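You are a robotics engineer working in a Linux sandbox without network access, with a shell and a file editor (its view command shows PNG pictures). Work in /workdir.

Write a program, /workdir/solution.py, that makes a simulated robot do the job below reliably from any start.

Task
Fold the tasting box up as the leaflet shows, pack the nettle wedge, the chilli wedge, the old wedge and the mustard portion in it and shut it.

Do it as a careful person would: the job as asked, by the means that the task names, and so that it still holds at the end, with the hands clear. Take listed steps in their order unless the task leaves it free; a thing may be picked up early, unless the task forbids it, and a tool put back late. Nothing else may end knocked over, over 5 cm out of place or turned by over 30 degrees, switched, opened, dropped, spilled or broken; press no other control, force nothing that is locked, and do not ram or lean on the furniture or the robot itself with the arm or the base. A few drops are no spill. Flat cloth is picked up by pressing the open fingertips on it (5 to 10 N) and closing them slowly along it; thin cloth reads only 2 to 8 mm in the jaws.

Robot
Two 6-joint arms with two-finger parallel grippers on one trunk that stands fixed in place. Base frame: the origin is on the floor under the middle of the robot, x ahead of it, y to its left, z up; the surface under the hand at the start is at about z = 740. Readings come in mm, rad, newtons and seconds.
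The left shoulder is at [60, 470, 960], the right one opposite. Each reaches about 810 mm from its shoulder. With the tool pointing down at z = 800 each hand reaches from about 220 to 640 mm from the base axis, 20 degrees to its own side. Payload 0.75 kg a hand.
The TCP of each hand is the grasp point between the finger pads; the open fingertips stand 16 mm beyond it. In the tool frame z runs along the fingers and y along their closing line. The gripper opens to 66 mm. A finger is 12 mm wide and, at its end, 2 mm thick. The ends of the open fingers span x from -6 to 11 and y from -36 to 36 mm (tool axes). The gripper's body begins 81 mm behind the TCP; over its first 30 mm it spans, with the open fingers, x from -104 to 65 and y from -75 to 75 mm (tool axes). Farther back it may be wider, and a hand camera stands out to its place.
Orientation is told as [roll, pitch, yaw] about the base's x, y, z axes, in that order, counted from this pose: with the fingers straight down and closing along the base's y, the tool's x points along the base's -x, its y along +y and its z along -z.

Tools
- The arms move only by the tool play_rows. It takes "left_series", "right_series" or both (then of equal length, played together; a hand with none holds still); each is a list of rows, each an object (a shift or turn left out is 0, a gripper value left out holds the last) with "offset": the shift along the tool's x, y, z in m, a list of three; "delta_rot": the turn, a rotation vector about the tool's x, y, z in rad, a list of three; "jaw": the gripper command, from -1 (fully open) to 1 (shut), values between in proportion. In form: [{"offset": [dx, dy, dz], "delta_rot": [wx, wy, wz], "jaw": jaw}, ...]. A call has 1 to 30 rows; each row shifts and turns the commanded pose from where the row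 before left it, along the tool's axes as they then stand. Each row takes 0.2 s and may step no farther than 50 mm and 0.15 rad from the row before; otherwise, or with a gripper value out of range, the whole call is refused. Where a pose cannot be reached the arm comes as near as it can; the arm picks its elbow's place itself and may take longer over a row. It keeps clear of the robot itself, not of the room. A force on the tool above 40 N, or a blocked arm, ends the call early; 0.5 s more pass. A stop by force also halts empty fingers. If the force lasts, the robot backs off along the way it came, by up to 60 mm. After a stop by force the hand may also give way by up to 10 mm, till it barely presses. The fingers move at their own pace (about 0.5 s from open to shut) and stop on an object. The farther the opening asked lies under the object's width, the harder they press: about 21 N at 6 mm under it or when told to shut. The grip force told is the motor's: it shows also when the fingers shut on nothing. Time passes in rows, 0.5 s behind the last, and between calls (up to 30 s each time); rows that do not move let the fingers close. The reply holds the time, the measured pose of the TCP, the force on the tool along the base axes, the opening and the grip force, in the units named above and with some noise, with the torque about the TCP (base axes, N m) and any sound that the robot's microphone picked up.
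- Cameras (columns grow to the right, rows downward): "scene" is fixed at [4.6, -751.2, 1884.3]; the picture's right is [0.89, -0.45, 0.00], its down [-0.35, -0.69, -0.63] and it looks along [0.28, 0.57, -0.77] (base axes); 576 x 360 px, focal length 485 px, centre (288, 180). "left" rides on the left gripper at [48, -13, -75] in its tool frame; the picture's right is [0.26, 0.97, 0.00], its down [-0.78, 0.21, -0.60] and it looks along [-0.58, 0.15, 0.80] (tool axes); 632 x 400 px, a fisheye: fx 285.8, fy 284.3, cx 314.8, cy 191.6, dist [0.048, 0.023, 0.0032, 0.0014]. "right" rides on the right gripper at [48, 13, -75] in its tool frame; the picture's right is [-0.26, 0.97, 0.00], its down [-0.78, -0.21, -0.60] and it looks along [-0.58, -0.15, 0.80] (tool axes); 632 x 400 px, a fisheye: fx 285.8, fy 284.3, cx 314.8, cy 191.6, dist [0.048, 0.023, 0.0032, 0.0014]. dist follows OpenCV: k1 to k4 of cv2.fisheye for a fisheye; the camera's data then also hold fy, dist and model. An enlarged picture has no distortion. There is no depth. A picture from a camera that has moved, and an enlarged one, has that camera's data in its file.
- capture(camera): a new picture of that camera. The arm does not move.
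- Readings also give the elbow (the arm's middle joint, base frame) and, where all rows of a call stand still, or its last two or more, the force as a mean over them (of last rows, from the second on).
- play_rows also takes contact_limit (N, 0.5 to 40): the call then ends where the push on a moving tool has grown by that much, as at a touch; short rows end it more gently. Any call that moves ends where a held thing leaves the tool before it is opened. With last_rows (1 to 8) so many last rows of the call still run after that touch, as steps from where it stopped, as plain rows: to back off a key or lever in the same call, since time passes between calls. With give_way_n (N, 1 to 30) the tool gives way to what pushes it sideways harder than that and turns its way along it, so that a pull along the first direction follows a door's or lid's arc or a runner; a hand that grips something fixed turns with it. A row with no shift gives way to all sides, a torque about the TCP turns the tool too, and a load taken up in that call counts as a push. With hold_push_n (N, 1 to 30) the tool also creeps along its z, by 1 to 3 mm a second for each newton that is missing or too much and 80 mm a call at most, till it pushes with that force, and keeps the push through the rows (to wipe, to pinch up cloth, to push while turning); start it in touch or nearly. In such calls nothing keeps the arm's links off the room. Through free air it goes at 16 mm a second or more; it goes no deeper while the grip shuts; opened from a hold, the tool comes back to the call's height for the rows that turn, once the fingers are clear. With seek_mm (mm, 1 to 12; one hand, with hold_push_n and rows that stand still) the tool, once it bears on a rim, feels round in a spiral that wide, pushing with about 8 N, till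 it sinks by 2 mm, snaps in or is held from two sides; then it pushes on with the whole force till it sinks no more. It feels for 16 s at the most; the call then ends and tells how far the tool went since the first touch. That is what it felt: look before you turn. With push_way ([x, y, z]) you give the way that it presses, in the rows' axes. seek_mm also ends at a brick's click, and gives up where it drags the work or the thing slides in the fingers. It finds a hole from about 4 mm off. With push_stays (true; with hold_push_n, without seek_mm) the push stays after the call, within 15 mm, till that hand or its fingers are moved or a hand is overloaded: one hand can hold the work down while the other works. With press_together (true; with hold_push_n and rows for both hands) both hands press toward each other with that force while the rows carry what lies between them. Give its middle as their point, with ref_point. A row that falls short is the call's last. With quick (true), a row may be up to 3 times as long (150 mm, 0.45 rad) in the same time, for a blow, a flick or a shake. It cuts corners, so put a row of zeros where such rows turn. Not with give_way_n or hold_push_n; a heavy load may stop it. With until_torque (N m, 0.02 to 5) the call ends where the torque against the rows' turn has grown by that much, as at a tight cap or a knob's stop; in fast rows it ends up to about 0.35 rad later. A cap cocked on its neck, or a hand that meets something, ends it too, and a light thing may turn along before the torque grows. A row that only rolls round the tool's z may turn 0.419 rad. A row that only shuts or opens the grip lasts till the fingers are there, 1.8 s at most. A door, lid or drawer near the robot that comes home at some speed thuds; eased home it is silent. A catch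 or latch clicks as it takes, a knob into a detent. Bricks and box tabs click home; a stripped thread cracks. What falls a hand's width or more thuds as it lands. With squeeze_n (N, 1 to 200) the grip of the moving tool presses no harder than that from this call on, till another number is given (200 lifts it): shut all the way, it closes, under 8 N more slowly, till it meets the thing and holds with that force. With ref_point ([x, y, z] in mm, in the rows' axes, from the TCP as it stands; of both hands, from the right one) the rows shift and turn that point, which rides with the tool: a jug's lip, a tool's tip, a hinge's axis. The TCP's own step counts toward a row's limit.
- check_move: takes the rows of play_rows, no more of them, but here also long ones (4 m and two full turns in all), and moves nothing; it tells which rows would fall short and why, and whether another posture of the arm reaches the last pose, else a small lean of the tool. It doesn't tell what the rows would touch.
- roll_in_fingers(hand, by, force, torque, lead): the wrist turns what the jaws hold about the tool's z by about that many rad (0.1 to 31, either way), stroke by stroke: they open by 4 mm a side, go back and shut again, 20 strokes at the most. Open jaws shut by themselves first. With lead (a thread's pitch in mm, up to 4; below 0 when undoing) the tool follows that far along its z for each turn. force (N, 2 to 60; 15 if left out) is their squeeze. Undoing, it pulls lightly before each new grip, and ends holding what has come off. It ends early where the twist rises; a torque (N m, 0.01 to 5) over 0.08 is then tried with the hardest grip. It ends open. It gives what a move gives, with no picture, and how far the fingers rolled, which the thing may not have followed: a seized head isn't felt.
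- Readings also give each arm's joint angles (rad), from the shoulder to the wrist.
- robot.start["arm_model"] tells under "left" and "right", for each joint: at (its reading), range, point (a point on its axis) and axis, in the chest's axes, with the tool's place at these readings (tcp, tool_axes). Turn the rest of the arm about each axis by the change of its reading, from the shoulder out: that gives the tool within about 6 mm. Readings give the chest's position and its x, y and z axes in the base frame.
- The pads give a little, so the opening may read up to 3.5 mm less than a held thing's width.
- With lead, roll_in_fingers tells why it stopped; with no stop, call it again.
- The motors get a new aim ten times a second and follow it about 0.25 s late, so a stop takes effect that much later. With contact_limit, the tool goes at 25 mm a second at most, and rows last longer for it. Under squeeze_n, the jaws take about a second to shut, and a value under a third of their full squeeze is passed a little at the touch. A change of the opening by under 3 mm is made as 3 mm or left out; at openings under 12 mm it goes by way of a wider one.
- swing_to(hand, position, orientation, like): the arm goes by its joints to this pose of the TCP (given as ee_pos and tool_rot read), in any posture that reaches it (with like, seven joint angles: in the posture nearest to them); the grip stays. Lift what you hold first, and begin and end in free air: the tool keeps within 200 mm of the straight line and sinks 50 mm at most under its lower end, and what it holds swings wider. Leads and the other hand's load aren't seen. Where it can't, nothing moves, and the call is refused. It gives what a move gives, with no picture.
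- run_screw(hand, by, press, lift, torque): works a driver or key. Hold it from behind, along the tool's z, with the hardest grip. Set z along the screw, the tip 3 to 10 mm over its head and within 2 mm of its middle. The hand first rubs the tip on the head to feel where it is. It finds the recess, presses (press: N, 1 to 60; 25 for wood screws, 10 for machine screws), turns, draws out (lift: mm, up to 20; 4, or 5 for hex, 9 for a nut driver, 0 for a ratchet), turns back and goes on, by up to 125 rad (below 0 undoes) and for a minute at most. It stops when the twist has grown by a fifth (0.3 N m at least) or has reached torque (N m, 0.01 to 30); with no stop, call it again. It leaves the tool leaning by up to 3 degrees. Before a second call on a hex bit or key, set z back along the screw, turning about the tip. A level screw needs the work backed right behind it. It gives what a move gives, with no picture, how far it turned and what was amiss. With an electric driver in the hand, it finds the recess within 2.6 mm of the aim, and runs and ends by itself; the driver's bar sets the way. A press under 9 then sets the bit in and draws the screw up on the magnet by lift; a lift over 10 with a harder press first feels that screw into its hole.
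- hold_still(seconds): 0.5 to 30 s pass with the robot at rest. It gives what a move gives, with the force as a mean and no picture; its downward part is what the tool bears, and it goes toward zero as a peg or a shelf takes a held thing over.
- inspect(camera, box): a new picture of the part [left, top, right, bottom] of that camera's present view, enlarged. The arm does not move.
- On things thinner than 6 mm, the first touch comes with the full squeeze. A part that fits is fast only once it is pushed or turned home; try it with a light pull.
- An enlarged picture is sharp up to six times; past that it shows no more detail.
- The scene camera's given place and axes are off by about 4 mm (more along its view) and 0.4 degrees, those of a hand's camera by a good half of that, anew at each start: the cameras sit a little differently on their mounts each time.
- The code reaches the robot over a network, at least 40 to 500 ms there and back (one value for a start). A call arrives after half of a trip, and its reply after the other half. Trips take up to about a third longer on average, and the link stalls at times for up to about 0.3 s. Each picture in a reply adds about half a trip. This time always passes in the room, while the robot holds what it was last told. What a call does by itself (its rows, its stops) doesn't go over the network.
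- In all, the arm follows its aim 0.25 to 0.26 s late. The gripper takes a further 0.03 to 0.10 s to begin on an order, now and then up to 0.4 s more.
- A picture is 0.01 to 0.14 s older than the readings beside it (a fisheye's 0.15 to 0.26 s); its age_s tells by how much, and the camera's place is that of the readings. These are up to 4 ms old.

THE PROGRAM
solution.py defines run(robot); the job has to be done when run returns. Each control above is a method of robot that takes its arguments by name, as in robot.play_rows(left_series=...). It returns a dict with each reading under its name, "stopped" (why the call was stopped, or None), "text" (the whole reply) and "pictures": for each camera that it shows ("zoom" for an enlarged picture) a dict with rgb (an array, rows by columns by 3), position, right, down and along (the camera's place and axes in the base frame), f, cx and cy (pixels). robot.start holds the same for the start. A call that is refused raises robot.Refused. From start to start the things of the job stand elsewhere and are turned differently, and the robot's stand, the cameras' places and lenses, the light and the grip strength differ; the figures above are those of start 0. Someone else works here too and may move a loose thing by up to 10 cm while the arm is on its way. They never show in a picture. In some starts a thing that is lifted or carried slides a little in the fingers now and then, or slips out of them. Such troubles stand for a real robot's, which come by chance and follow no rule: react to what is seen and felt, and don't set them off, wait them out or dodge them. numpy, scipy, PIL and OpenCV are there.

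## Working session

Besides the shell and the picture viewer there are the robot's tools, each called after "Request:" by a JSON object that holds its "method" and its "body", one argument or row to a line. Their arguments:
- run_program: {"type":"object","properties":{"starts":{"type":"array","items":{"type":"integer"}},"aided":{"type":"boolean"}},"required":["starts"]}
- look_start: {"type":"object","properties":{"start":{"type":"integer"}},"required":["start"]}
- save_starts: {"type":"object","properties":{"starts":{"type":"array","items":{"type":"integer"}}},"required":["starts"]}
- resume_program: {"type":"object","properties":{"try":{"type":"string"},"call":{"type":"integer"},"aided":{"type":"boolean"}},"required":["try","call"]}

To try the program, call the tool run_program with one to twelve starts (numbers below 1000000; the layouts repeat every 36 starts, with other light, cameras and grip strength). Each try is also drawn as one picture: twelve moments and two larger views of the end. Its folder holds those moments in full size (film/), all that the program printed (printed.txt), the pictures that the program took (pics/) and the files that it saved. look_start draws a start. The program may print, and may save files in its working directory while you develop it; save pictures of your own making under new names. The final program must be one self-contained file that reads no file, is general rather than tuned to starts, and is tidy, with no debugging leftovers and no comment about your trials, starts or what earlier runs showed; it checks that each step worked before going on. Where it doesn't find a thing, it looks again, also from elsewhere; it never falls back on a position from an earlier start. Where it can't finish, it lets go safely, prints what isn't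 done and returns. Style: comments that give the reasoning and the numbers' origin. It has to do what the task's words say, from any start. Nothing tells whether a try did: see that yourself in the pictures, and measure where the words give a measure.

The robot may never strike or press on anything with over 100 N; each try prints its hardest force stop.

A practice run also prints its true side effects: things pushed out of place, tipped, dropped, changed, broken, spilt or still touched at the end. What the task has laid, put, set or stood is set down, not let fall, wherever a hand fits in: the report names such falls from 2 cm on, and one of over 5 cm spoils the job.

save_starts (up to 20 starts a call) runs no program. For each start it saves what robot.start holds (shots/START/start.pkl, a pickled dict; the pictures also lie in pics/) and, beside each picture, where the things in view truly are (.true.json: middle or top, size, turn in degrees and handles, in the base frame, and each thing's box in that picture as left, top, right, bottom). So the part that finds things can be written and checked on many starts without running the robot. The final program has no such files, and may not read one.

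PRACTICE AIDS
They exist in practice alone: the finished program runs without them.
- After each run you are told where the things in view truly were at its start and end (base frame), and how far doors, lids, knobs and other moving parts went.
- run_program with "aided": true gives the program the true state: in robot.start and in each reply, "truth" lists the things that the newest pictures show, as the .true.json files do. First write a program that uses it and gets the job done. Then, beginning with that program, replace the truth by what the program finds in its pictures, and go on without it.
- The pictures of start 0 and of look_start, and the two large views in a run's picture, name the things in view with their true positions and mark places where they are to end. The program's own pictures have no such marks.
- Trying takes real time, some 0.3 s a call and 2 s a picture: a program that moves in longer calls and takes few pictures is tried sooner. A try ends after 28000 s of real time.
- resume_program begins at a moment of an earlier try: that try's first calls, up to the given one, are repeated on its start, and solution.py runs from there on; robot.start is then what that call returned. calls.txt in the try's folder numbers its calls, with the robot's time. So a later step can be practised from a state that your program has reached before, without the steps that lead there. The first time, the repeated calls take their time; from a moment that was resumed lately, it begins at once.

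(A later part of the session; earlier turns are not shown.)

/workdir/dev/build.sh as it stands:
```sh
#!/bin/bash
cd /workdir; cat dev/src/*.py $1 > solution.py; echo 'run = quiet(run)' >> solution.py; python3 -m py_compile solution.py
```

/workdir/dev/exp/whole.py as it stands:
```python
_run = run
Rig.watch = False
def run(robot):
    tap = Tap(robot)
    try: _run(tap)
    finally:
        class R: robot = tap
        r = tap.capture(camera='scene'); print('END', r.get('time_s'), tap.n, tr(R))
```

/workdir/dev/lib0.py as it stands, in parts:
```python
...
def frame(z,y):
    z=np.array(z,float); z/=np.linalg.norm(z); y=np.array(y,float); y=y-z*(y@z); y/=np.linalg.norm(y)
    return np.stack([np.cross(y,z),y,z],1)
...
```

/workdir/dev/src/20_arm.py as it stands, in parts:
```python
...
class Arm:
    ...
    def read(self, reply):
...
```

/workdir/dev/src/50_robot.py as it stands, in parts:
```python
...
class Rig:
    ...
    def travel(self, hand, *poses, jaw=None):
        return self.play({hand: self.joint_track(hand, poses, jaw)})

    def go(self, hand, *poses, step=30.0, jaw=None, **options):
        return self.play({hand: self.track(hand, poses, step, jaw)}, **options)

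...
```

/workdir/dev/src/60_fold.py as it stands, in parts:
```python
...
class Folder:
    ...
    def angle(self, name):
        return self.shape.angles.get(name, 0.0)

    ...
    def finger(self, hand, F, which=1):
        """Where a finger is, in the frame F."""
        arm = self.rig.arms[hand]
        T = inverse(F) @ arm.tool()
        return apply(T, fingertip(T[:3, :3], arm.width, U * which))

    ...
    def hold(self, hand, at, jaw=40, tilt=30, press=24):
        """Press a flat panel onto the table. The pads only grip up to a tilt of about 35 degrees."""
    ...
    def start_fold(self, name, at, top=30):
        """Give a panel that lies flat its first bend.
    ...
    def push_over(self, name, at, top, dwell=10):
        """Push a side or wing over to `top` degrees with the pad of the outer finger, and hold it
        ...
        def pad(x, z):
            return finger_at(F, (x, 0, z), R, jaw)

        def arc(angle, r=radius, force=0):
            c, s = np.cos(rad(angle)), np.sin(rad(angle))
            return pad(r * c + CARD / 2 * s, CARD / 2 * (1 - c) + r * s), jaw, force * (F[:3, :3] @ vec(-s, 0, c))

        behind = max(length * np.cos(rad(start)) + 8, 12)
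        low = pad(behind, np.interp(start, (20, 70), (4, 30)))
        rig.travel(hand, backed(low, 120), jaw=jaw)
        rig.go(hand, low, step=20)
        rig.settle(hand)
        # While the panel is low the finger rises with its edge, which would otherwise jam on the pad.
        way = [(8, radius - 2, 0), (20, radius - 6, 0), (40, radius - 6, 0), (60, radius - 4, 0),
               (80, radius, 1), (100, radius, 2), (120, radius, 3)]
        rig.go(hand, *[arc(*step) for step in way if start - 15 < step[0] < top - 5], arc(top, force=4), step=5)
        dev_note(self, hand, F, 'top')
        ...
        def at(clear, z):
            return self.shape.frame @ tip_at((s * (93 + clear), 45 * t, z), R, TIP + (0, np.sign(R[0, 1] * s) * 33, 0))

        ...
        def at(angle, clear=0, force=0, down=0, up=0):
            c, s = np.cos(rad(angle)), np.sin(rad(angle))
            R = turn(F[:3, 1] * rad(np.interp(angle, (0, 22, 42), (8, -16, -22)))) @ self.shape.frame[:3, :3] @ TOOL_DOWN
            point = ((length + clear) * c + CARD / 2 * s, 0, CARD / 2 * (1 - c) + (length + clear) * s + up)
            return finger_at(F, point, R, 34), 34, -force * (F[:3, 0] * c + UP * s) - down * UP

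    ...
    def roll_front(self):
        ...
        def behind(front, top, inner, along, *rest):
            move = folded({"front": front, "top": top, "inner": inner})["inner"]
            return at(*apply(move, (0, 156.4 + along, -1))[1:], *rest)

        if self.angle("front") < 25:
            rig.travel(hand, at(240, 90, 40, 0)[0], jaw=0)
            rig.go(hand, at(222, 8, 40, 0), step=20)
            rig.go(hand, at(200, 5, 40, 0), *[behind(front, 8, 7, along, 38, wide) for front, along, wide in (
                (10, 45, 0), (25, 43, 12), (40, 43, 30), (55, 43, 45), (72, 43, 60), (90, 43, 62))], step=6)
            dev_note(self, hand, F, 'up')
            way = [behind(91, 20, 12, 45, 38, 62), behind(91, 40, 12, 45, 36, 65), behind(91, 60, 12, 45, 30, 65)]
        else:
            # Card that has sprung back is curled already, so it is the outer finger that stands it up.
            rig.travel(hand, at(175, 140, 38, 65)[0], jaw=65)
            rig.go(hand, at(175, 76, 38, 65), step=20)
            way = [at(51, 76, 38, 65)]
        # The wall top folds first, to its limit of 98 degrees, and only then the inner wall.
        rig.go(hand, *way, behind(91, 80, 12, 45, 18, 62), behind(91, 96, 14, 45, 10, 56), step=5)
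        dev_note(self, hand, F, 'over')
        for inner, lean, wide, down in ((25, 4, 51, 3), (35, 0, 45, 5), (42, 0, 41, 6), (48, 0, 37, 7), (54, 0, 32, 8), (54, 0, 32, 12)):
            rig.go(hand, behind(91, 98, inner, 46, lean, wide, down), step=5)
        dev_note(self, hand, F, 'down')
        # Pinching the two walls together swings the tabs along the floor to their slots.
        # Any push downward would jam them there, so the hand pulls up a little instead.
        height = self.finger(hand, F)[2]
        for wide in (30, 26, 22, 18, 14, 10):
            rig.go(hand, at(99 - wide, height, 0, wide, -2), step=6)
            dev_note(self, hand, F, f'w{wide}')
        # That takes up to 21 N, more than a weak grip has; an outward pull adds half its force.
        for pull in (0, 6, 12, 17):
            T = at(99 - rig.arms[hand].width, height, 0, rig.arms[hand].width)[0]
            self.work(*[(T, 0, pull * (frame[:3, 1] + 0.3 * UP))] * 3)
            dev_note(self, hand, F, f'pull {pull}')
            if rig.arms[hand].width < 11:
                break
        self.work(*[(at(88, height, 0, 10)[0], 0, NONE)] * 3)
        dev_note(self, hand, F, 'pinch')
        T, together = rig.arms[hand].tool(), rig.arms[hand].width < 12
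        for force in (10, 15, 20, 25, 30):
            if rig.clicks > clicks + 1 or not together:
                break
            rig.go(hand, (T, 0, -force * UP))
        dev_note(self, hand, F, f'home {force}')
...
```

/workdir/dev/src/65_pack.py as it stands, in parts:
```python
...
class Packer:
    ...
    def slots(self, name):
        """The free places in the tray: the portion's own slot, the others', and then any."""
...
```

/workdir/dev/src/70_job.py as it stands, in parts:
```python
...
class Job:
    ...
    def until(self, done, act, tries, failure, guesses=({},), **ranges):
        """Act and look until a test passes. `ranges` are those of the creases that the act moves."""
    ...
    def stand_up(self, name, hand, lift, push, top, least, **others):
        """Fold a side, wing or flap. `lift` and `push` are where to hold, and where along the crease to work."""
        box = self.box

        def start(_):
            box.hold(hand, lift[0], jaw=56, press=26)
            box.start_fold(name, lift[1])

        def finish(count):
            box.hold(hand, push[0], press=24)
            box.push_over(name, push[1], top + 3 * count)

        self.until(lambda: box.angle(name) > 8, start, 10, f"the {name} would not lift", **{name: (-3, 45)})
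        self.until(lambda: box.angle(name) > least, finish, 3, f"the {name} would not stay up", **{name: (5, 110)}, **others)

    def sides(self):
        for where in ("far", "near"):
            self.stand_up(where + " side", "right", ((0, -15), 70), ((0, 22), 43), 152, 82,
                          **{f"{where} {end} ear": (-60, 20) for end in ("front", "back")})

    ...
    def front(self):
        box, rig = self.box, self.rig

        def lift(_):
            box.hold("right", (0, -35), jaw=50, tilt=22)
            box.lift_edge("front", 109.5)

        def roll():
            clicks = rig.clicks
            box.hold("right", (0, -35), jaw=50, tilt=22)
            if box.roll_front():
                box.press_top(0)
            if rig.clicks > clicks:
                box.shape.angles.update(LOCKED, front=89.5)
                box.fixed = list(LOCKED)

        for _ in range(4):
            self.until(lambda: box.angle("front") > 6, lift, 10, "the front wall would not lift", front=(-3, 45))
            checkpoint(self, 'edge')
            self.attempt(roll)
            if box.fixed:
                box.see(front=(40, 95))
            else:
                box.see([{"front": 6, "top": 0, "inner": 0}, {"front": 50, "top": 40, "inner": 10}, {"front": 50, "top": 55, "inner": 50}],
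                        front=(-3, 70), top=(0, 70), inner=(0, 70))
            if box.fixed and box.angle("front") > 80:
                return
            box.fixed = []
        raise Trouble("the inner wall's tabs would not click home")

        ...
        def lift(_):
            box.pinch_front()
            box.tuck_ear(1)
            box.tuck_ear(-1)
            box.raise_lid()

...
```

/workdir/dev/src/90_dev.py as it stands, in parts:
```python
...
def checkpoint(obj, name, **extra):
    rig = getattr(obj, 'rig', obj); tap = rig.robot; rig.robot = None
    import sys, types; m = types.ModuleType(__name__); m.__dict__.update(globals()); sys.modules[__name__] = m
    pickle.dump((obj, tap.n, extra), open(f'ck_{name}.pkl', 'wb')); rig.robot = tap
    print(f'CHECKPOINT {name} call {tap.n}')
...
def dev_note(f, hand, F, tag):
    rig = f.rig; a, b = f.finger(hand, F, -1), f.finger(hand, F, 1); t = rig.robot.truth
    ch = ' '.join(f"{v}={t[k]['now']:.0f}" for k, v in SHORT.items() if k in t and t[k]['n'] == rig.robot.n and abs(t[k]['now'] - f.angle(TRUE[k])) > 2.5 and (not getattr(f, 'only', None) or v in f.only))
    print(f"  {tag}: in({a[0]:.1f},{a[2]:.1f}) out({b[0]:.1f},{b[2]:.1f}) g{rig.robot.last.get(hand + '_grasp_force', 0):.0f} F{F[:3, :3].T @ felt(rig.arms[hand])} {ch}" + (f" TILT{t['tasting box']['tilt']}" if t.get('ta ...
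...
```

```bash
cd /workdir; ls -l --time-style=full-iso runs/081_start57 | awk '{print $7,$9}' | sort | sed -n '1,4p;$p'; ls -l --time-style=full-iso runs/081_start69 | awk '{print $7,$9}' | sort | sed -n '1,4p;$p'; ls runs/081_start57/pics | wc -l; ls runs/081_start69/pics | wc -l; du -sh runs; df -h /workdir | tail -1
```

```text
 
00:00:00.000000000 calls.txt
00:00:00.000000000 film.png
07:35:24.559296616 solution.py
07:44:09.356078015 film
 
00:00:00.000000000 calls.txt
00:00:00.000000000 film.png
07:35:24.496708212 solution.py
07:52:16.996101328 film
124
152
6.2G	runs
/dev/vda        252G  7.7G   74G  10% /
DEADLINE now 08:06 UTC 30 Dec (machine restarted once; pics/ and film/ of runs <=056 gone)
Run 056: colour thresholds fail on starts 8, 14 (need adaptive). Straddle FAILS on 13 and 10 (fragile) -> try direct lift w/ holder and N~14. ck: 056_start13 call 74 ck_drag, 056_start10 call 82 ck_drag. dev/alltruth.pkl = truth of all 36 layouts.
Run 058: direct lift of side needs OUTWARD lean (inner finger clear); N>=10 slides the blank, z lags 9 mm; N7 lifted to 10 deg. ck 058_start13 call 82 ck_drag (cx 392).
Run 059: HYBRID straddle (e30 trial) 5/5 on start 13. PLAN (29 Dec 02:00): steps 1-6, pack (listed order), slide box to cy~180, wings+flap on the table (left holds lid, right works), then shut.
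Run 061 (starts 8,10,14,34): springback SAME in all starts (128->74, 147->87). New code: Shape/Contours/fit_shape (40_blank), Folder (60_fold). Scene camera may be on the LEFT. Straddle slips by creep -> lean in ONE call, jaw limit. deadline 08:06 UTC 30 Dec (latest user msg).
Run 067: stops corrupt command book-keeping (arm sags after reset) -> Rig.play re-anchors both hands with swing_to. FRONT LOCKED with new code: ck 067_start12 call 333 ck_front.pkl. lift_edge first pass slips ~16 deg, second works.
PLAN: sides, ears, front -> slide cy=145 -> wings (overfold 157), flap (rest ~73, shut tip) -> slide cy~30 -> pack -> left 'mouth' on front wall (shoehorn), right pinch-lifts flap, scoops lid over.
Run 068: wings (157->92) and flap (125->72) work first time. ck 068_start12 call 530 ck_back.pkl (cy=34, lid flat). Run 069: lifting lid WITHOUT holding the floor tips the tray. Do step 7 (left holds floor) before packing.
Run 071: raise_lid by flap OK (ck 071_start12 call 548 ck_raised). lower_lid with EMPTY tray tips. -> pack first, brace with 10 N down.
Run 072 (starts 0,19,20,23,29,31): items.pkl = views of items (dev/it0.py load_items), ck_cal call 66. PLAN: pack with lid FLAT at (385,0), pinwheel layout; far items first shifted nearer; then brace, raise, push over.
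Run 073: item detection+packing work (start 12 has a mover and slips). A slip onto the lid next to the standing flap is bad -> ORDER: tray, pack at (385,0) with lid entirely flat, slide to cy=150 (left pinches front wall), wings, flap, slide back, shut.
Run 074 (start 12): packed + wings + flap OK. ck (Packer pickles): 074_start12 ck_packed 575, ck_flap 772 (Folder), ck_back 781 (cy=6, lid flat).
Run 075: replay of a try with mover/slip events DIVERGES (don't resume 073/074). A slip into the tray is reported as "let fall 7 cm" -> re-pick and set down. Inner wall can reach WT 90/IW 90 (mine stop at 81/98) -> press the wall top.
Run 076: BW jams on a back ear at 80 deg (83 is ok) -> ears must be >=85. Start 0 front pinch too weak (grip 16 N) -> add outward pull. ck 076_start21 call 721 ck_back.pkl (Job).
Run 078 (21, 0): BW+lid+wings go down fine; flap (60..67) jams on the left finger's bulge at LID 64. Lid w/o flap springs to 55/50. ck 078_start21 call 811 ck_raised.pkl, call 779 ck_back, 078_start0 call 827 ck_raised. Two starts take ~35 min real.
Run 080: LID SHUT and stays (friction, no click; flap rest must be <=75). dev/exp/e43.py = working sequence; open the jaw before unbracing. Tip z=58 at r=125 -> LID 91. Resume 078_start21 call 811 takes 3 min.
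```

View /workdir/runs/081_start57/film.png

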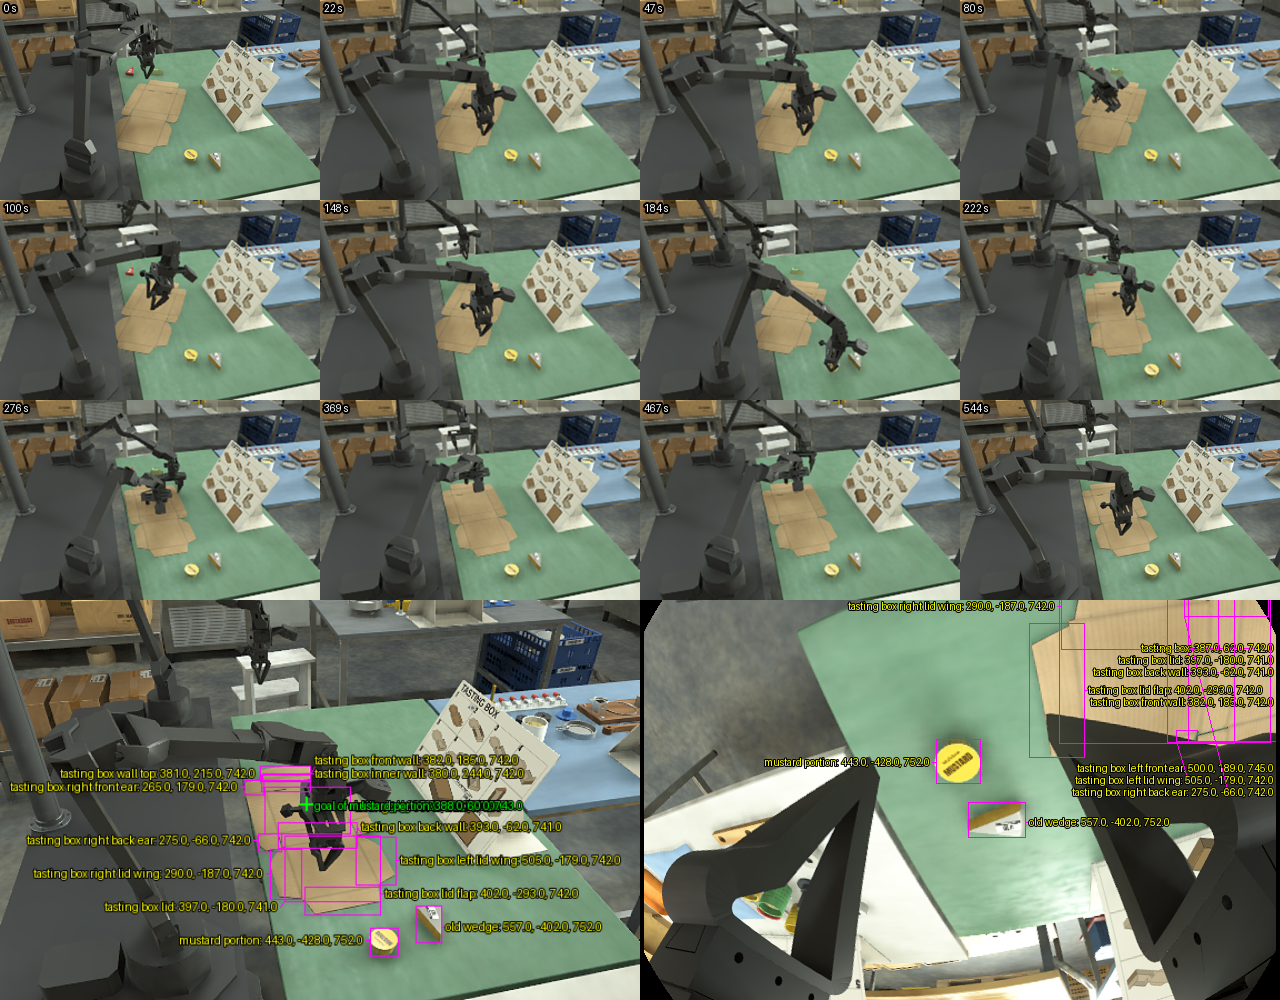

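```bash
cd /workdir; for d in runs/06[7-9]* runs/07* runs/08*; do [ -f $d/log.txt ] || continue; echo "== $d"; grep -E "top [0-9]+: in|held [0-9]+ f|^SEE" $d/log.txt | awk '/top [0-9]+: in/{ if ($0 ~ /top (0|8|16|24):/ && $0 !~ /xx/ && $0 ~ /in\(-?[0-9.]+,5[0-9]/) next; printf "  S[%s %s %s %s]", $2,$3,$4,$NF; p=1; next} /held/{printf "  P[%s %s]", $2, $3; p=1; next} /^SEE/{ if(p){ s=""; for(i=1;i<=NF;i++) if ($i ~ /^(fS|nS|fW|nW|FL)=/) s=s" "$i; print " ->" s; p=0}}' ; done 2>/dev/null | cut -c1-170
```

```text
== runs/067_start12
== runs/068_start12
  S[30: in(-2.3,3.3) out(33.6,24.0) fW=32] -> fS=92(90) nS=91(90) fW=11(11)
  P[160 f5:] -> fS=92(90) nS=90(90) fW=93(91)
  S[30: in(-8.8,2.3) out(34.2,27.2) nW=39] -> fS=92(90) nS=91(90) fW=92(91) nW=12(16)
  P[157 f5:] -> fS=92(90) nS=90(90) fW=93(91) nW=92(92)
  S[30: in(-0.2,2.5) out(35.9,24.4) FL=35] -> fS=92(90) nS=90(90) fW=93(91) nW=91(92) FL=15(16)
  P[126 f3:] -> fS=92(90) nS=90(90) fW=94(91) nW=92(92) FL=69(72)
== runs/069_start12
== runs/070_start12
== runs/071_start12
== runs/072_start0
== runs/072_start19
== runs/072_start20
== runs/072_start23
== runs/072_start29
== runs/072_start31
== runs/073_start12
== runs/074_start12
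  S[30: in(-4.6,2.9) out(32.0,23.5) fW=32] -> fS=92(90) nS=89(89) fW=10(11)
  P[160 f4:] -> fS=92(90) nS=90(89) fW=92(91)
  S[30: in(-1.9,2.4) out(36.0,25.2) nW=35] -> fS=92(90) nS=90(89) fW=92(91) nW=12(15)
  P[158 f6:] -> fS=92(90) nS=90(89) fW=93(91) nW=92(92)
  S[30: in(-9.6,2.5) out(18.3,18.0) fBE=85] -> fS=92(90) nS=89(89) fW=93(91) nW=92(92) FL=1(2)
  S[30: in(-7.8,2.7) out(33.7,26.9) FL=41] -> fS=92(90) nS=90(89) fW=93(91) nW=92(92) FL=16(17)
  P[125 f4:] -> fS=92(90) nS=89(89) fW=93(91) nW=92(92) FL=69(72)
== runs/075_start12
== runs/076_start0
  S[30: in(-10.9,3.2) out(25.2,23.2) -27.5]] -> fS=3(2)
  S[30: in(-4.5,4.0) out(38.7,28.6) fS=32] -> fS=10(10)
  P[155 f8:] -> fS=90(89)
  S[30: in(-7.0,3.5) out(41.6,32.1) nS=37] -> fS=90(89) nS=16(14)
  P[154 f14:] -> fS=91(89) nS=89(90)
== runs/076_start13
  S[30: in(-11.3,4.6) out(24.5,24.4) -31.5]] -> fS=1(1)
  S[30: in(-2.8,5.0) out(42.1,31.0) fS=34] -> fS=13(12)
  P[157 f5:] -> fS=91(90)
  S[30: in(-5.9,4.9) out(42.1,32.6) nS=36] -> fS=91(90) nS=16(14)
  P[153 f12:] -> fS=91(90) nS=90(90)
  S[30: in(-5.8,3.3) out(22.2,18.8) fW=5] -> fS=91(90) nS=93(90) fW=5(6)
  S[30: in(-3.5,3.9) out(32.2,24.6) fW=38] -> fS=92(90) nS=92(90) fW=15(16)
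  P[159 f5:] -> fS=91(90) nS=92(90) fW=95(93)
  S[30: in(-0.1,3.3) out(35.9,25.2) nW=35] -> fS=91(90) nS=92(90) fW=94(93) nW=12(15)
  P[158 f3:] -> fS=91(90) nS=92(90) fW=95(93) nW=92(93)
  S[30: in(-3.1,3.3) out(35.1,26.2) FL=36] -> fS=91(90) nS=92(90) fW=95(93) nW=92(93) FL=14(14)
  P[125 f3:] -> fS=91(90) nS=93(90) fW=95(93) nW=92(93) FL=69(72)
== runs/076_start21
  S[30: in(-9.2,2.9) out(25.7,22.2) fS=8] -> fS=10(8)
  P[154 f12:] -> fS=90(89)
  S[30: in(0.8,2.9) out(43.9,28.2) nS=32] -> fS=90(88) nS=13(12)
  P[154 f11:] -> fS=91(88) nS=89(90)
  S[30: in(-8.3,4.1) out(21.6,20.9) fW=10] -> fS=92(90) nS=90(89) fW=10(10)
  P[158 f5:] -> fS=91(90) nS=90(89) fW=95(93)
  S[30: in(-6.9,4.0) out(34.7,28.4) nW=39] -> fS=91(90) nS=91(89) fW=94(93) nW=14(16)
  P[159 f5:] -> fS=92(90) nS=90(89) fW=95(93) nW=93(94)
  S[30: in(-2.7,4.0) out(35.9,26.9) FL=36] -> fS=92(90) nS=90(89) fW=95(93) nW=93(94) FL=15(15)
  P[125 f3:] -> fS=93(90) nS=90(89) fW=95(93) nW=94(94) FL=70(73)
== runs/076_start33
== runs/077_start21
== runs/078_start0
  S[30: in(-10.7,3.9) out(23.4,22.9) fS=8] -> fS=8(8)
  P[154 f11:] -> fS=90(89)
  S[30: in(-1.9,4.5) out(42.9,30.6) nS=30] -> fS=90(89) nS=15(12)
  P[153 f12:] -> fS=91(89) nS=89(90)
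  S[30: in(-10.1,3.1) out(18.8,19.0) fBE=95] -> fS=91(90) nS=91(89) fW=1(1)
  S[30: in(-9.3,3.1) out(18.6,18.6) fBE=95] -> fS=91(90) nS=91(89) fW=3(3)
  S[30: in(-3.8,4.0) out(32.1,24.5) fW=35] -> fS=91(90) nS=91(89) fW=14(15)
  P[159 f4:] -> fS=91(90) nS=91(89) fW=95(94)
  S[30: in(-5.4,3.9) out(35.2,27.8) nW=38] -> fS=91(90) nS=90(89) fW=95(94) nW=13(15)
  P[157 f4:] -> fS=92(90) nS=91(89) fW=95(94) nW=92(93)
  S[30: in(-1.3,3.3) out(36.5,25.7) FL=35] -> fS=91(90) nS=90(89) fW=95(94) nW=92(93) FL=15(15)
  P[126 f3:] -> fS=91(90) nS=91(89) fW=95(94) nW=92(93) FL=69(72)
== runs/078_start21
  S[30: in(-10.3,3.2) out(27.0,23.6) fS=7] -> fS=7(7)
  S[30: in(-7.9,3.7) out(36.5,29.0) fS=37] -> fS=15(14)
  P[153 f12:] -> fS=91(89)
  S[30: in(-9.1,3.2) out(41.6,32.5) nS=38] -> fS=91(89) nS=17(15)
  P[153 f10:] -> fS=91(89) nS=89(90)
  S[30: in(-2.6,4.0) out(27.7,21.1) fW=9] -> fS=92(90) nS=90(89) fW=9(9)
  P[162 f6:] -> fS=92(90) nS=90(89) fW=95(93)
  S[30: in(1.0,3.7) out(37.0,25.4) nW=34] -> fS=91(90) nS=91(89) fW=95(93) nW=11(16)
  P[158 f4:] -> fS=92(90) nS=90(89) fW=95(93) nW=93(94)
  S[30: in(-7.3,4.2) out(34.7,28.3) FL=38] -> fS=92(90) nS=90(89) fW=95(93) nW=93(94) FL=16(16)
  P[126 f3:] -> fS=92(90) nS=90(89) fW=96(93) nW=92(94) FL=71(73)
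== runs/079_start21
== runs/080_start21
== runs/081_start57
  S[30: in(-9.3,3.4) out(28.7,24.6) fS=7] -> fS=8(7)
  S[30: in(-10.6,3.5) out(24.1,22.9) -24.6]] -> fS=8(8)
  P[157 f1:] -> fS=10(8)
  P[160 f3:] -> fS=10(9)
  P[162 f0:] -> fS=10(9)
== runs/081_start69
  S[30: in(-5.3,2.7) out(29.7,22.5) fS=7] -> fS=8(7)
  S[30: in(-6.8,3.2) out(36.4,28.0) fS=37] -> fS=17(16)
  P[155 f9:] -> fS=91(89)
  S[30: in(-9.9,3.1) out(41.2,32.8) nS=39] -> fS=90(89) nS=16(14)
  P[154 f12:] -> fS=91(89) nS=88(90)
```

```bash
cd /workdir; for d in runs/067_start12 runs/076_start0 runs/076_start13 runs/076_start21 runs/077_start21 runs/078_start0 runs/078_start21; do echo "== $d"; grep -E "^  (over|down|w[0-9]+|pull [0-9]+|pinch|home [0-9]+|top (0|8|16|24)):|click|left the tool" $d/log.txt | sed -E 's/ [nf](FE|BE|S)=[0-9]+//g; s/the commanded pose.*//; s/play_rows \[\] stopped in//' | cut -c1-130 | head -24; done
```

```text
== runs/067_start12
  over: in(-50.0,42.9) out(5.2,32.7) g0 F[-0.8  0.8 -2.4] FW=90 WT=93 IW=13
  down: in(-28.0,7.2) out(4.6,7.5) g1 F[ 1.   1.3 -5.3] FW=90 WT=97 IW=61
  w30: in(-29.7,7.6) out(0.8,7.6) g2 F[1.  0.  2.4] FW=89 WT=97 IW=59
  w26: in(-25.3,7.7) out(0.6,7.5) g6 F[0.9 0.1 2.3] FW=89 WT=95 IW=65
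  w22: in(-22.5,8.3) out(0.3,8.2) g8 F[1.2 0.1 1.9] FW=89 WT=87 IW=76
  w18: in(-18.9,8.2) out(0.3,8.2) g7 F[1.5 0.3 2.2] FW=89 WT=79 IW=89
   call 314  row 1 (left hand): the held thing left the tool; 
  w14: in(-14.3,10.0) out(-0.9,10.0) g8 F[ 0.5 -0.8 -0.5] FW=90 WT=71 IW=104
   call 318  row 1 (left hand): the held thing left the tool; 
   call 321 play_rows ['heard: click, click'] None
  w10: in(-11.3,12.6) out(-1.2,12.5) g1 F[ 1.1  0.7 -1.8] FW=90 WT=80 IW=99
  pinch: in(-10.2,12.2) out(-1.8,12.2) g27 F[ 0.3  0.4 -3.9] FW=90 WT=81 IW=99
  home 30: in(-10.3,11.7) out(-1.9,11.7) g27 F[  0.5   0.4 -29. ] FW=90 WT=81 IW=99
== runs/076_start0
  over: in(-50.4,42.9) out(4.1,32.7) g0 F[-0.4  0.6 -2.5] FW=90 WT=93 IW=12
   call 417  row 1 (left hand): the held thing left the tool; 
   call 421  row 1 (left hand): the held thing left the tool; 
  down: in(-29.1,12.7) out(2.4,12.8) g1 F[ -0.7  -0.4 -11.9] FW=89 WT=97 IW=56
  w30: in(-26.8,12.0) out(2.2,12.2) g5 F[-0.1 -0.3  2.5] FW=89 WT=97 IW=59
   call 427  row 1 (left hand): the held thing left the tool; 
  w26: in(-24.2,15.8) out(1.8,15.8) g2 F[-1.4 -1.5 -2.3] FW=89 WT=96 IW=61
  w22: in(-21.3,15.6) out(1.9,15.5) g5 F[-0.7 -1.  -1.6] FW=89 WT=96 IW=64
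  w18: in(-20.5,15.8) out(1.8,15.6) g13 F[ 0.6 -0.3 -0.7] FW=89 WT=94 IW=67
  w14: in(-18.9,16.1) out(1.8,15.9) g18 F[ 1.3 -0.  -0.5] FW=89 WT=89 IW=74
  w10: in(-16.1,16.2) out(1.8,16.0) g16 F[ 1.6  0.  -0.4] FW=89 WT=81 IW=86
  pinch: in(-15.7,16.2) out(1.8,16.0) g15 F[ 0.6 -0.6 -3.2] FW=89 WT=80 IW=88
  home 30: in(-15.8,13.8) out(1.7,13.6) g15 F[  1.6   1.5 -26. ] FW=89 WT=79 IW=90
  top 0: in(-6.2,57.5) out(-6.2,57.4) g0 F[ 0.6  0.1 -1.1] FW=51 WT=62 IW=57
  top 8: in(-6.2,56.6) out(-6.2,56.5) g0 F[ 1.7  1.1 -7.2] FW=51 WT=62 IW=58
  top 16: in(-6.5,56.4) out(-6.4,56.3) g0 F[  1.8   1.1 -14.9] FW=51 WT=62 IW=59
  top 24: in(-6.5,56.2) out(-6.4,56.1) g0 F[  1.9   1.2 -22.6] FW=52 WT=58 IW=62
EXC Trouble("the inner wall's tabs have not clicked home") [('run', 1941), ('front', 1767)]
== runs/076_start13
  over: in(-50.6,43.1) out(4.7,33.0) g0 F[ 0.2  1.7 -1.7] FW=90 WT=94 IW=12
  down: in(-28.5,8.4) out(5.0,8.6) g1 F[ 0.6  1.5 -6.3] FW=89 WT=97 IW=59
  w30: in(-28.9,8.5) out(1.5,8.6) g3 F[0.7 0.1 2.4] FW=89 WT=96 IW=60
   call 364  row 1 (left hand): the held thing left the tool; 
  w26: in(-23.5,12.4) out(1.5,12.2) g1 F[-1.6 -1.6 -3.1] FW=89 WT=91 IW=70
   call 368  row 1 (left hand): the held thing left the tool; 
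  w22: in(-18.7,13.5) out(2.4,13.3) g4 F[-2.7 -2.2 -5. ] FW=89 WT=85 IW=80
  w18: in(-16.9,13.6) out(2.2,13.4) g7 F[-1.7 -1.6 -4.3] FW=89 WT=81 IW=86
  w14: in(-12.9,14.0) out(2.3,13.8) g10 F[-2.  -1.9 -5. ] FW=89 WT=74 IW=98
   call 374 play_rows ['heard: click, click'] stopped in row 1 (left hand): the held thing left the tool; 
  w10: in(-7.3,13.4) out(2.8,13.3) g1 F[-2.2 -1.6 -4.4] FW=90 WT=80 IW=99
  pinch: in(-6.0,12.8) out(2.2,12.8) g30 F[-3.  -1.9 -6.5] FW=90 WT=81 IW=99
  home 10: in(-5.9,12.8) out(2.3,12.8) g31 F[ -0.    0.1 -10. ] FW=90 WT=81 IW=99
  top 0: in(-4.4,57.9) out(-4.4,57.8) g0 F[-2.2 -2.5 -3.8] FW=90 WT=81 IW=98
  top 8: in(-4.6,57.9) out(-4.6,57.9) g0 F[ -1.8  -2.2 -11.5] FW=90 WT=82 IW=98
  top 16: in(-4.6,56.9) out(-4.6,56.9) g0 F[ -1.3  -1.6 -18.1] FW=90 WT=90 IW=89
  top 24: in(-4.6,56.9) out(-4.6,56.9) g0 F[ -1.3  -1.6 -26.1] FW=90 WT=91 IW=88
   call 476  row 24 (left hand): the held thing left the tool; 
   lost stopped in row 24 (left hand): the held thing left the tool; 
   call 832  row 8 (left hand): the held thing left the tool; 
== runs/076_start21
  over: in(-51.7,40.8) out(3.3,30.8) g0 F[2.2 2.9 1.7] FW=90 WT=94 IW=12
   call 347  row 1 (left hand): the held thing left the tool; 
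  down: in(-29.6,10.0) out(1.8,10.0) g1 F[ 1.8  2.5 -6.3] FW=90 WT=97 IW=56
  w30: in(-27.5,8.6) out(1.8,8.7) g2 F[1.  0.9 4.3] FW=90 WT=97 IW=59
   call 353  row 1 (left hand): the held thing left the tool; 
  w26: in(-23.1,11.9) out(1.9,11.8) g3 F[-0.1  0.5  0.4] FW=89 WT=96 IW=63
  w22: in(-21.9,11.9) out(1.6,11.8) g10 F[1.  1.1 1.3] FW=89 WT=94 IW=67
  w18: in(-19.5,11.9) out(1.6,11.8) g18 F[1.8 1.8 2. ] FW=89 WT=88 IW=76
  w14: in(-14.9,12.1) out(1.7,12.1) g16 F[1.3 1.4 1.2] FW=89 WT=77 IW=93
   call 360  row 1 (left hand): the held thing left the tool; 
   call 363 play_rows ['heard: click, click'] None
  w10: in(-7.6,12.9) out(2.7,12.9) g1 F[-0.8 -0.1 -1.4] FW=90 WT=80 IW=99
  pinch: in(-6.5,12.8) out(1.9,12.8) g26 F[-1.8 -0.9 -4.2] FW=90 WT=81 IW=99
  home 10: in(-6.5,12.8) out(1.9,12.9) g26 F[ 0.   0.1 -9.9] FW=90 WT=81 IW=99
  top 0: in(-5.4,56.9) out(-5.4,56.8) g0 F[ 0.5  0.2 -0.4] FW=90 WT=81 IW=98
  top 8: in(-5.3,56.2) out(-5.3,56.1) g0 F[ 0.4  0.1 -7.8] FW=90 WT=81 IW=98
  top 16: in(-5.4,55.5) out(-5.3,55.4) g0 F[  0.8   0.5 -14.8] FW=90 WT=87 IW=92
  top 24: in(-5.8,55.1) out(-5.7,55.0) g0 F[  0.9   0.7 -22.3] FW=90 WT=91 IW=88
   call 758  row 8 (left hand): the held thing left the tool; 
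== runs/077_start21
   call 768  row 8 (left hand): the held thing left the tool; 
== runs/078_start0
  over: in(-49.8,43.5) out(4.6,33.5) g0 F[-1.6 -0.5 -4.2] FW=90 WT=93 IW=12
   call 381  row 1 (left hand): the held thing left the tool; 
  down: in(-28.8,9.5) out(2.9,9.5) g1 F[-0.2 -0.7 -8.7] FW=89 WT=97 IW=58
  w30: in(-28.9,11.6) out(1.5,11.4) g3 F[-1.1 -2.1 -1.6] FW=89 WT=97 IW=58
   call 387  row 1 (left hand): the held thing left the tool; 
  w26: in(-24.8,12.0) out(0.3,11.8) g4 F[-0.7 -1.6 -1.5] FW=89 WT=97 IW=63
  w22: in(-24.3,12.0) out(0.3,11.8) g10 F[ 0.7 -0.8 -0.4] FW=89 WT=96 IW=64
  w18: in(-21.6,12.1) out(0.5,11.8) g12 F[ 1.2 -0.6 -0.1] FW=89 WT=88 IW=75
  w14: in(-19.6,12.2) out(0.2,12.0) g17 F[ 2.  -0.2  0.4] FW=89 WT=83 IW=83
  w10: in(-13.6,12.5) out(0.2,12.3) g18 F[ 1.  -0.8 -0.8] FW=89 WT=72 IW=102
  pull 0: in(-8.6,12.7) out(-0.1,12.7) g20 F[-2.7 -3.1 -6.2] FW=90 WT=71 IW=109
  pinch: in(-8.5,12.7) out(-0.0,12.7) g20 F[-2.  -2.8 -5.7] FW=90 WT=71 IW=109
   call 401 play_rows ['heard: click, click'] None
  home 30: in(-8.4,10.7) out(0.1,10.7) g21 F[  1.2   1.2 -26.8] FW=90 WT=81 IW=100
  top 0: in(-4.0,57.5) out(-3.7,57.5) g0 F[-2.  -1.8 -3.2] FW=90 WT=81 IW=98
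  top 8: in(-4.5,57.3) out(-4.3,57.3) g0 F[ -0.9  -1.  -10.1] FW=90 WT=82 IW=98
  top 16: in(-4.7,56.1) out(-4.5,56.1) g0 F[ -0.2  -0.3 -16.3] FW=90 WT=90 IW=90
  top 24: in(-4.7,56.0) out(-4.5,56.0) g0 F[ -0.1  -0.2 -24.1] FW=90 WT=90 IW=89
   call 820  row 6 (left hand): the held thing left the tool; 
== runs/078_start21
  over: in(-49.6,42.2) out(5.4,32.3) g0 F[-1.6 -0.7 -3.3] FW=90 WT=94 IW=12
  down: in(-29.7,8.3) out(3.4,8.3) g1 F[ 1.9  2.2 -4.8] FW=90 WT=97 IW=57
  w30: in(-29.0,8.3) out(1.7,8.2) g3 F[ 0.6 -0.1  2.3] FW=90 WT=97 IW=58
   call 394  row 1 (left hand): the held thing left the tool; 
  w26: in(-25.2,9.4) out(1.2,9.4) g2 F[-0.2 -1.1  0.3] FW=89 WT=91 IW=69
  w22: in(-22.7,9.6) out(0.8,9.7) g11 F[ 0.5 -0.7  0.6] FW=89 WT=91 IW=71
  w18: in(-18.9,10.1) out(1.0,10.0) g10 F[ 0.3 -0.9  0. ] FW=89 WT=82 IW=85
  w14: in(-14.8,10.2) out(0.6,10.1) g9 F[ 0.4 -0.9 -0.1] FW=89 WT=74 IW=98
   call 401  row 1 (left hand): the held thing left the tool; 
   call 404 play_rows ['heard: click, click'] None
  w10: in(-9.8,8.9) out(0.8,8.9) g1 F[1.  0.2 2.1] FW=90 WT=80 IW=99
  pull 0: in(-8.0,8.5) out(0.2,8.6) g33 F[0.5 0.  0.1] FW=90 WT=82 IW=99
  pinch: in(-8.0,8.5) out(0.2,8.6) g33 F[-0.  -0.3 -0.4] FW=90 WT=82 IW=99
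  home 10: in(-7.9,8.7) out(0.3,8.8) g33 F[ -0.2  -0.1 -10.3] FW=90 WT=82 IW=99
  top 0: in(-5.5,57.3) out(-5.5,57.3) g0 F[-0.3 -0.5 -1.6] FW=90 WT=82 IW=98
  top 8: in(-5.2,56.4) out(-5.2,56.4) g0 F[-0.  -0.1 -8.5] FW=90 WT=82 IW=98
  top 16: in(-4.7,55.6) out(-4.7,55.7) g0 F[  0.4   0.5 -15.2] FW=90 WT=90 IW=90
  top 24: in(-4.5,55.6) out(-4.5,55.7) g0 F[  0.4   0.5 -23.2] FW=90 WT=90 IW=89
   call 804  row 7 (left hand): the held thing left the tool; 
```

```bash
cd /workdir; python3 - <<'EOF'
import re
p='dev/src/70_job.py'; s=open(p).read()
a=s.index('        box = self.box\n\n        def start(_):'); b=s.index('    def sides(self):')
s=s[:a]+'''        box, pushed = self.box, []

        def fold(count):
            # The pushing pad is sure to catch an edge that stands at 11 degrees, and mostly one at 8.
            least_start = 20 if count - 1 in pushed else 11 if count < 3 else 8
            if box.angle(name) < least_start:
                box.hold(hand, lift[0], jaw=56, press=26)
                box.start_fold(name, lift[1])
            else:
                pushed.append(count)
                box.hold(hand, push[0], press=24)
                box.push_over(name, push[1], top + 4 * (box.angle(name) > 45))

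        self.until(lambda: box.angle(name) > least, fold, 14, f"the {name} would not stay up", **{name: (-3, 110)}, **others)

'''+s[b:]
s=s.replace("checkpoint(self, 'edge')","checkpoint(self, f'edge{_}')")
open(p,'w').write(s)
p='dev/src/60_fold.py'; s=open(p).read()
s=s.replace("np.interp(start, (20, 70), (4, 30))","np.interp(start, (10, 20, 70), (2, 4, 30))")
a=s.index("            rig.travel(hand, at(175, 140, 38, 65)[0], jaw=65)"); b=s.index("        # That takes up to 21 N")
s=s[:a]+'''            rig.travel(hand, at(175, 140, 38, 65)[0], jaw=65)
            rig.go(hand, at(175, 76, 38, 65), step=20)
            way = [(*at(v, z, lean, wide)[:2], -5 * frame[:3, 1]) for v, z, lean, wide in ((49, 76, 38, 65), (49, 52, 22, 58))]
        # The wall top folds first, to its limit of 98 degrees, and only then the inner wall.
        rig.go(hand, *way, behind(91, 96, 14, 45, 10, 56), step=5)
        dev_note(self, hand, F, 'over')
        # The tabs meet the floor at 55 degrees, and jam there under any push from above. So the
        # inner finger slides off the wall's end before that, and goes down beside it.
        for inner, along, lean, wide, down in ((25, 46, 4, 51, 3), (35, 48, 0, 46, 3), (42, 51, 0, 43, 3), (46, 54, 0, 43, 3)):
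            rig.go(hand, behind(91, 98, inner, along, lean, wide, down), step=5)
            dev_note(self, hand, F, f'in {inner}')
        for down in (2, 5, 8, 12):
            rig.go(hand, at(57, 6, 0, 43, down), step=5)
            dev_note(self, hand, F, 'down')
            if self.finger(hand, F)[2] < 8:
                break
        # Pinching the two walls together swings the tabs along the floor to their slots.
        height = self.finger(hand, F)[2]
        for wide in (38, 34, 30, 26, 22, 18, 14, 10):
            rig.go(hand, at(99 - wide, height, 0, wide, -1), step=6)
            dev_note(self, hand, F, f'w{wide}')
'''+s[b:]
s=s.replace("behind(91, 60, 12, 45, 30, 65)]","behind(91, 60, 12, 45, 30, 65),\n                   behind(91, 80, 12, 45, 18, 62)]")
open(p,'w').write(s)
EOF
dev/build.sh dev/exp/whole.py
```

```text
(no output)
```

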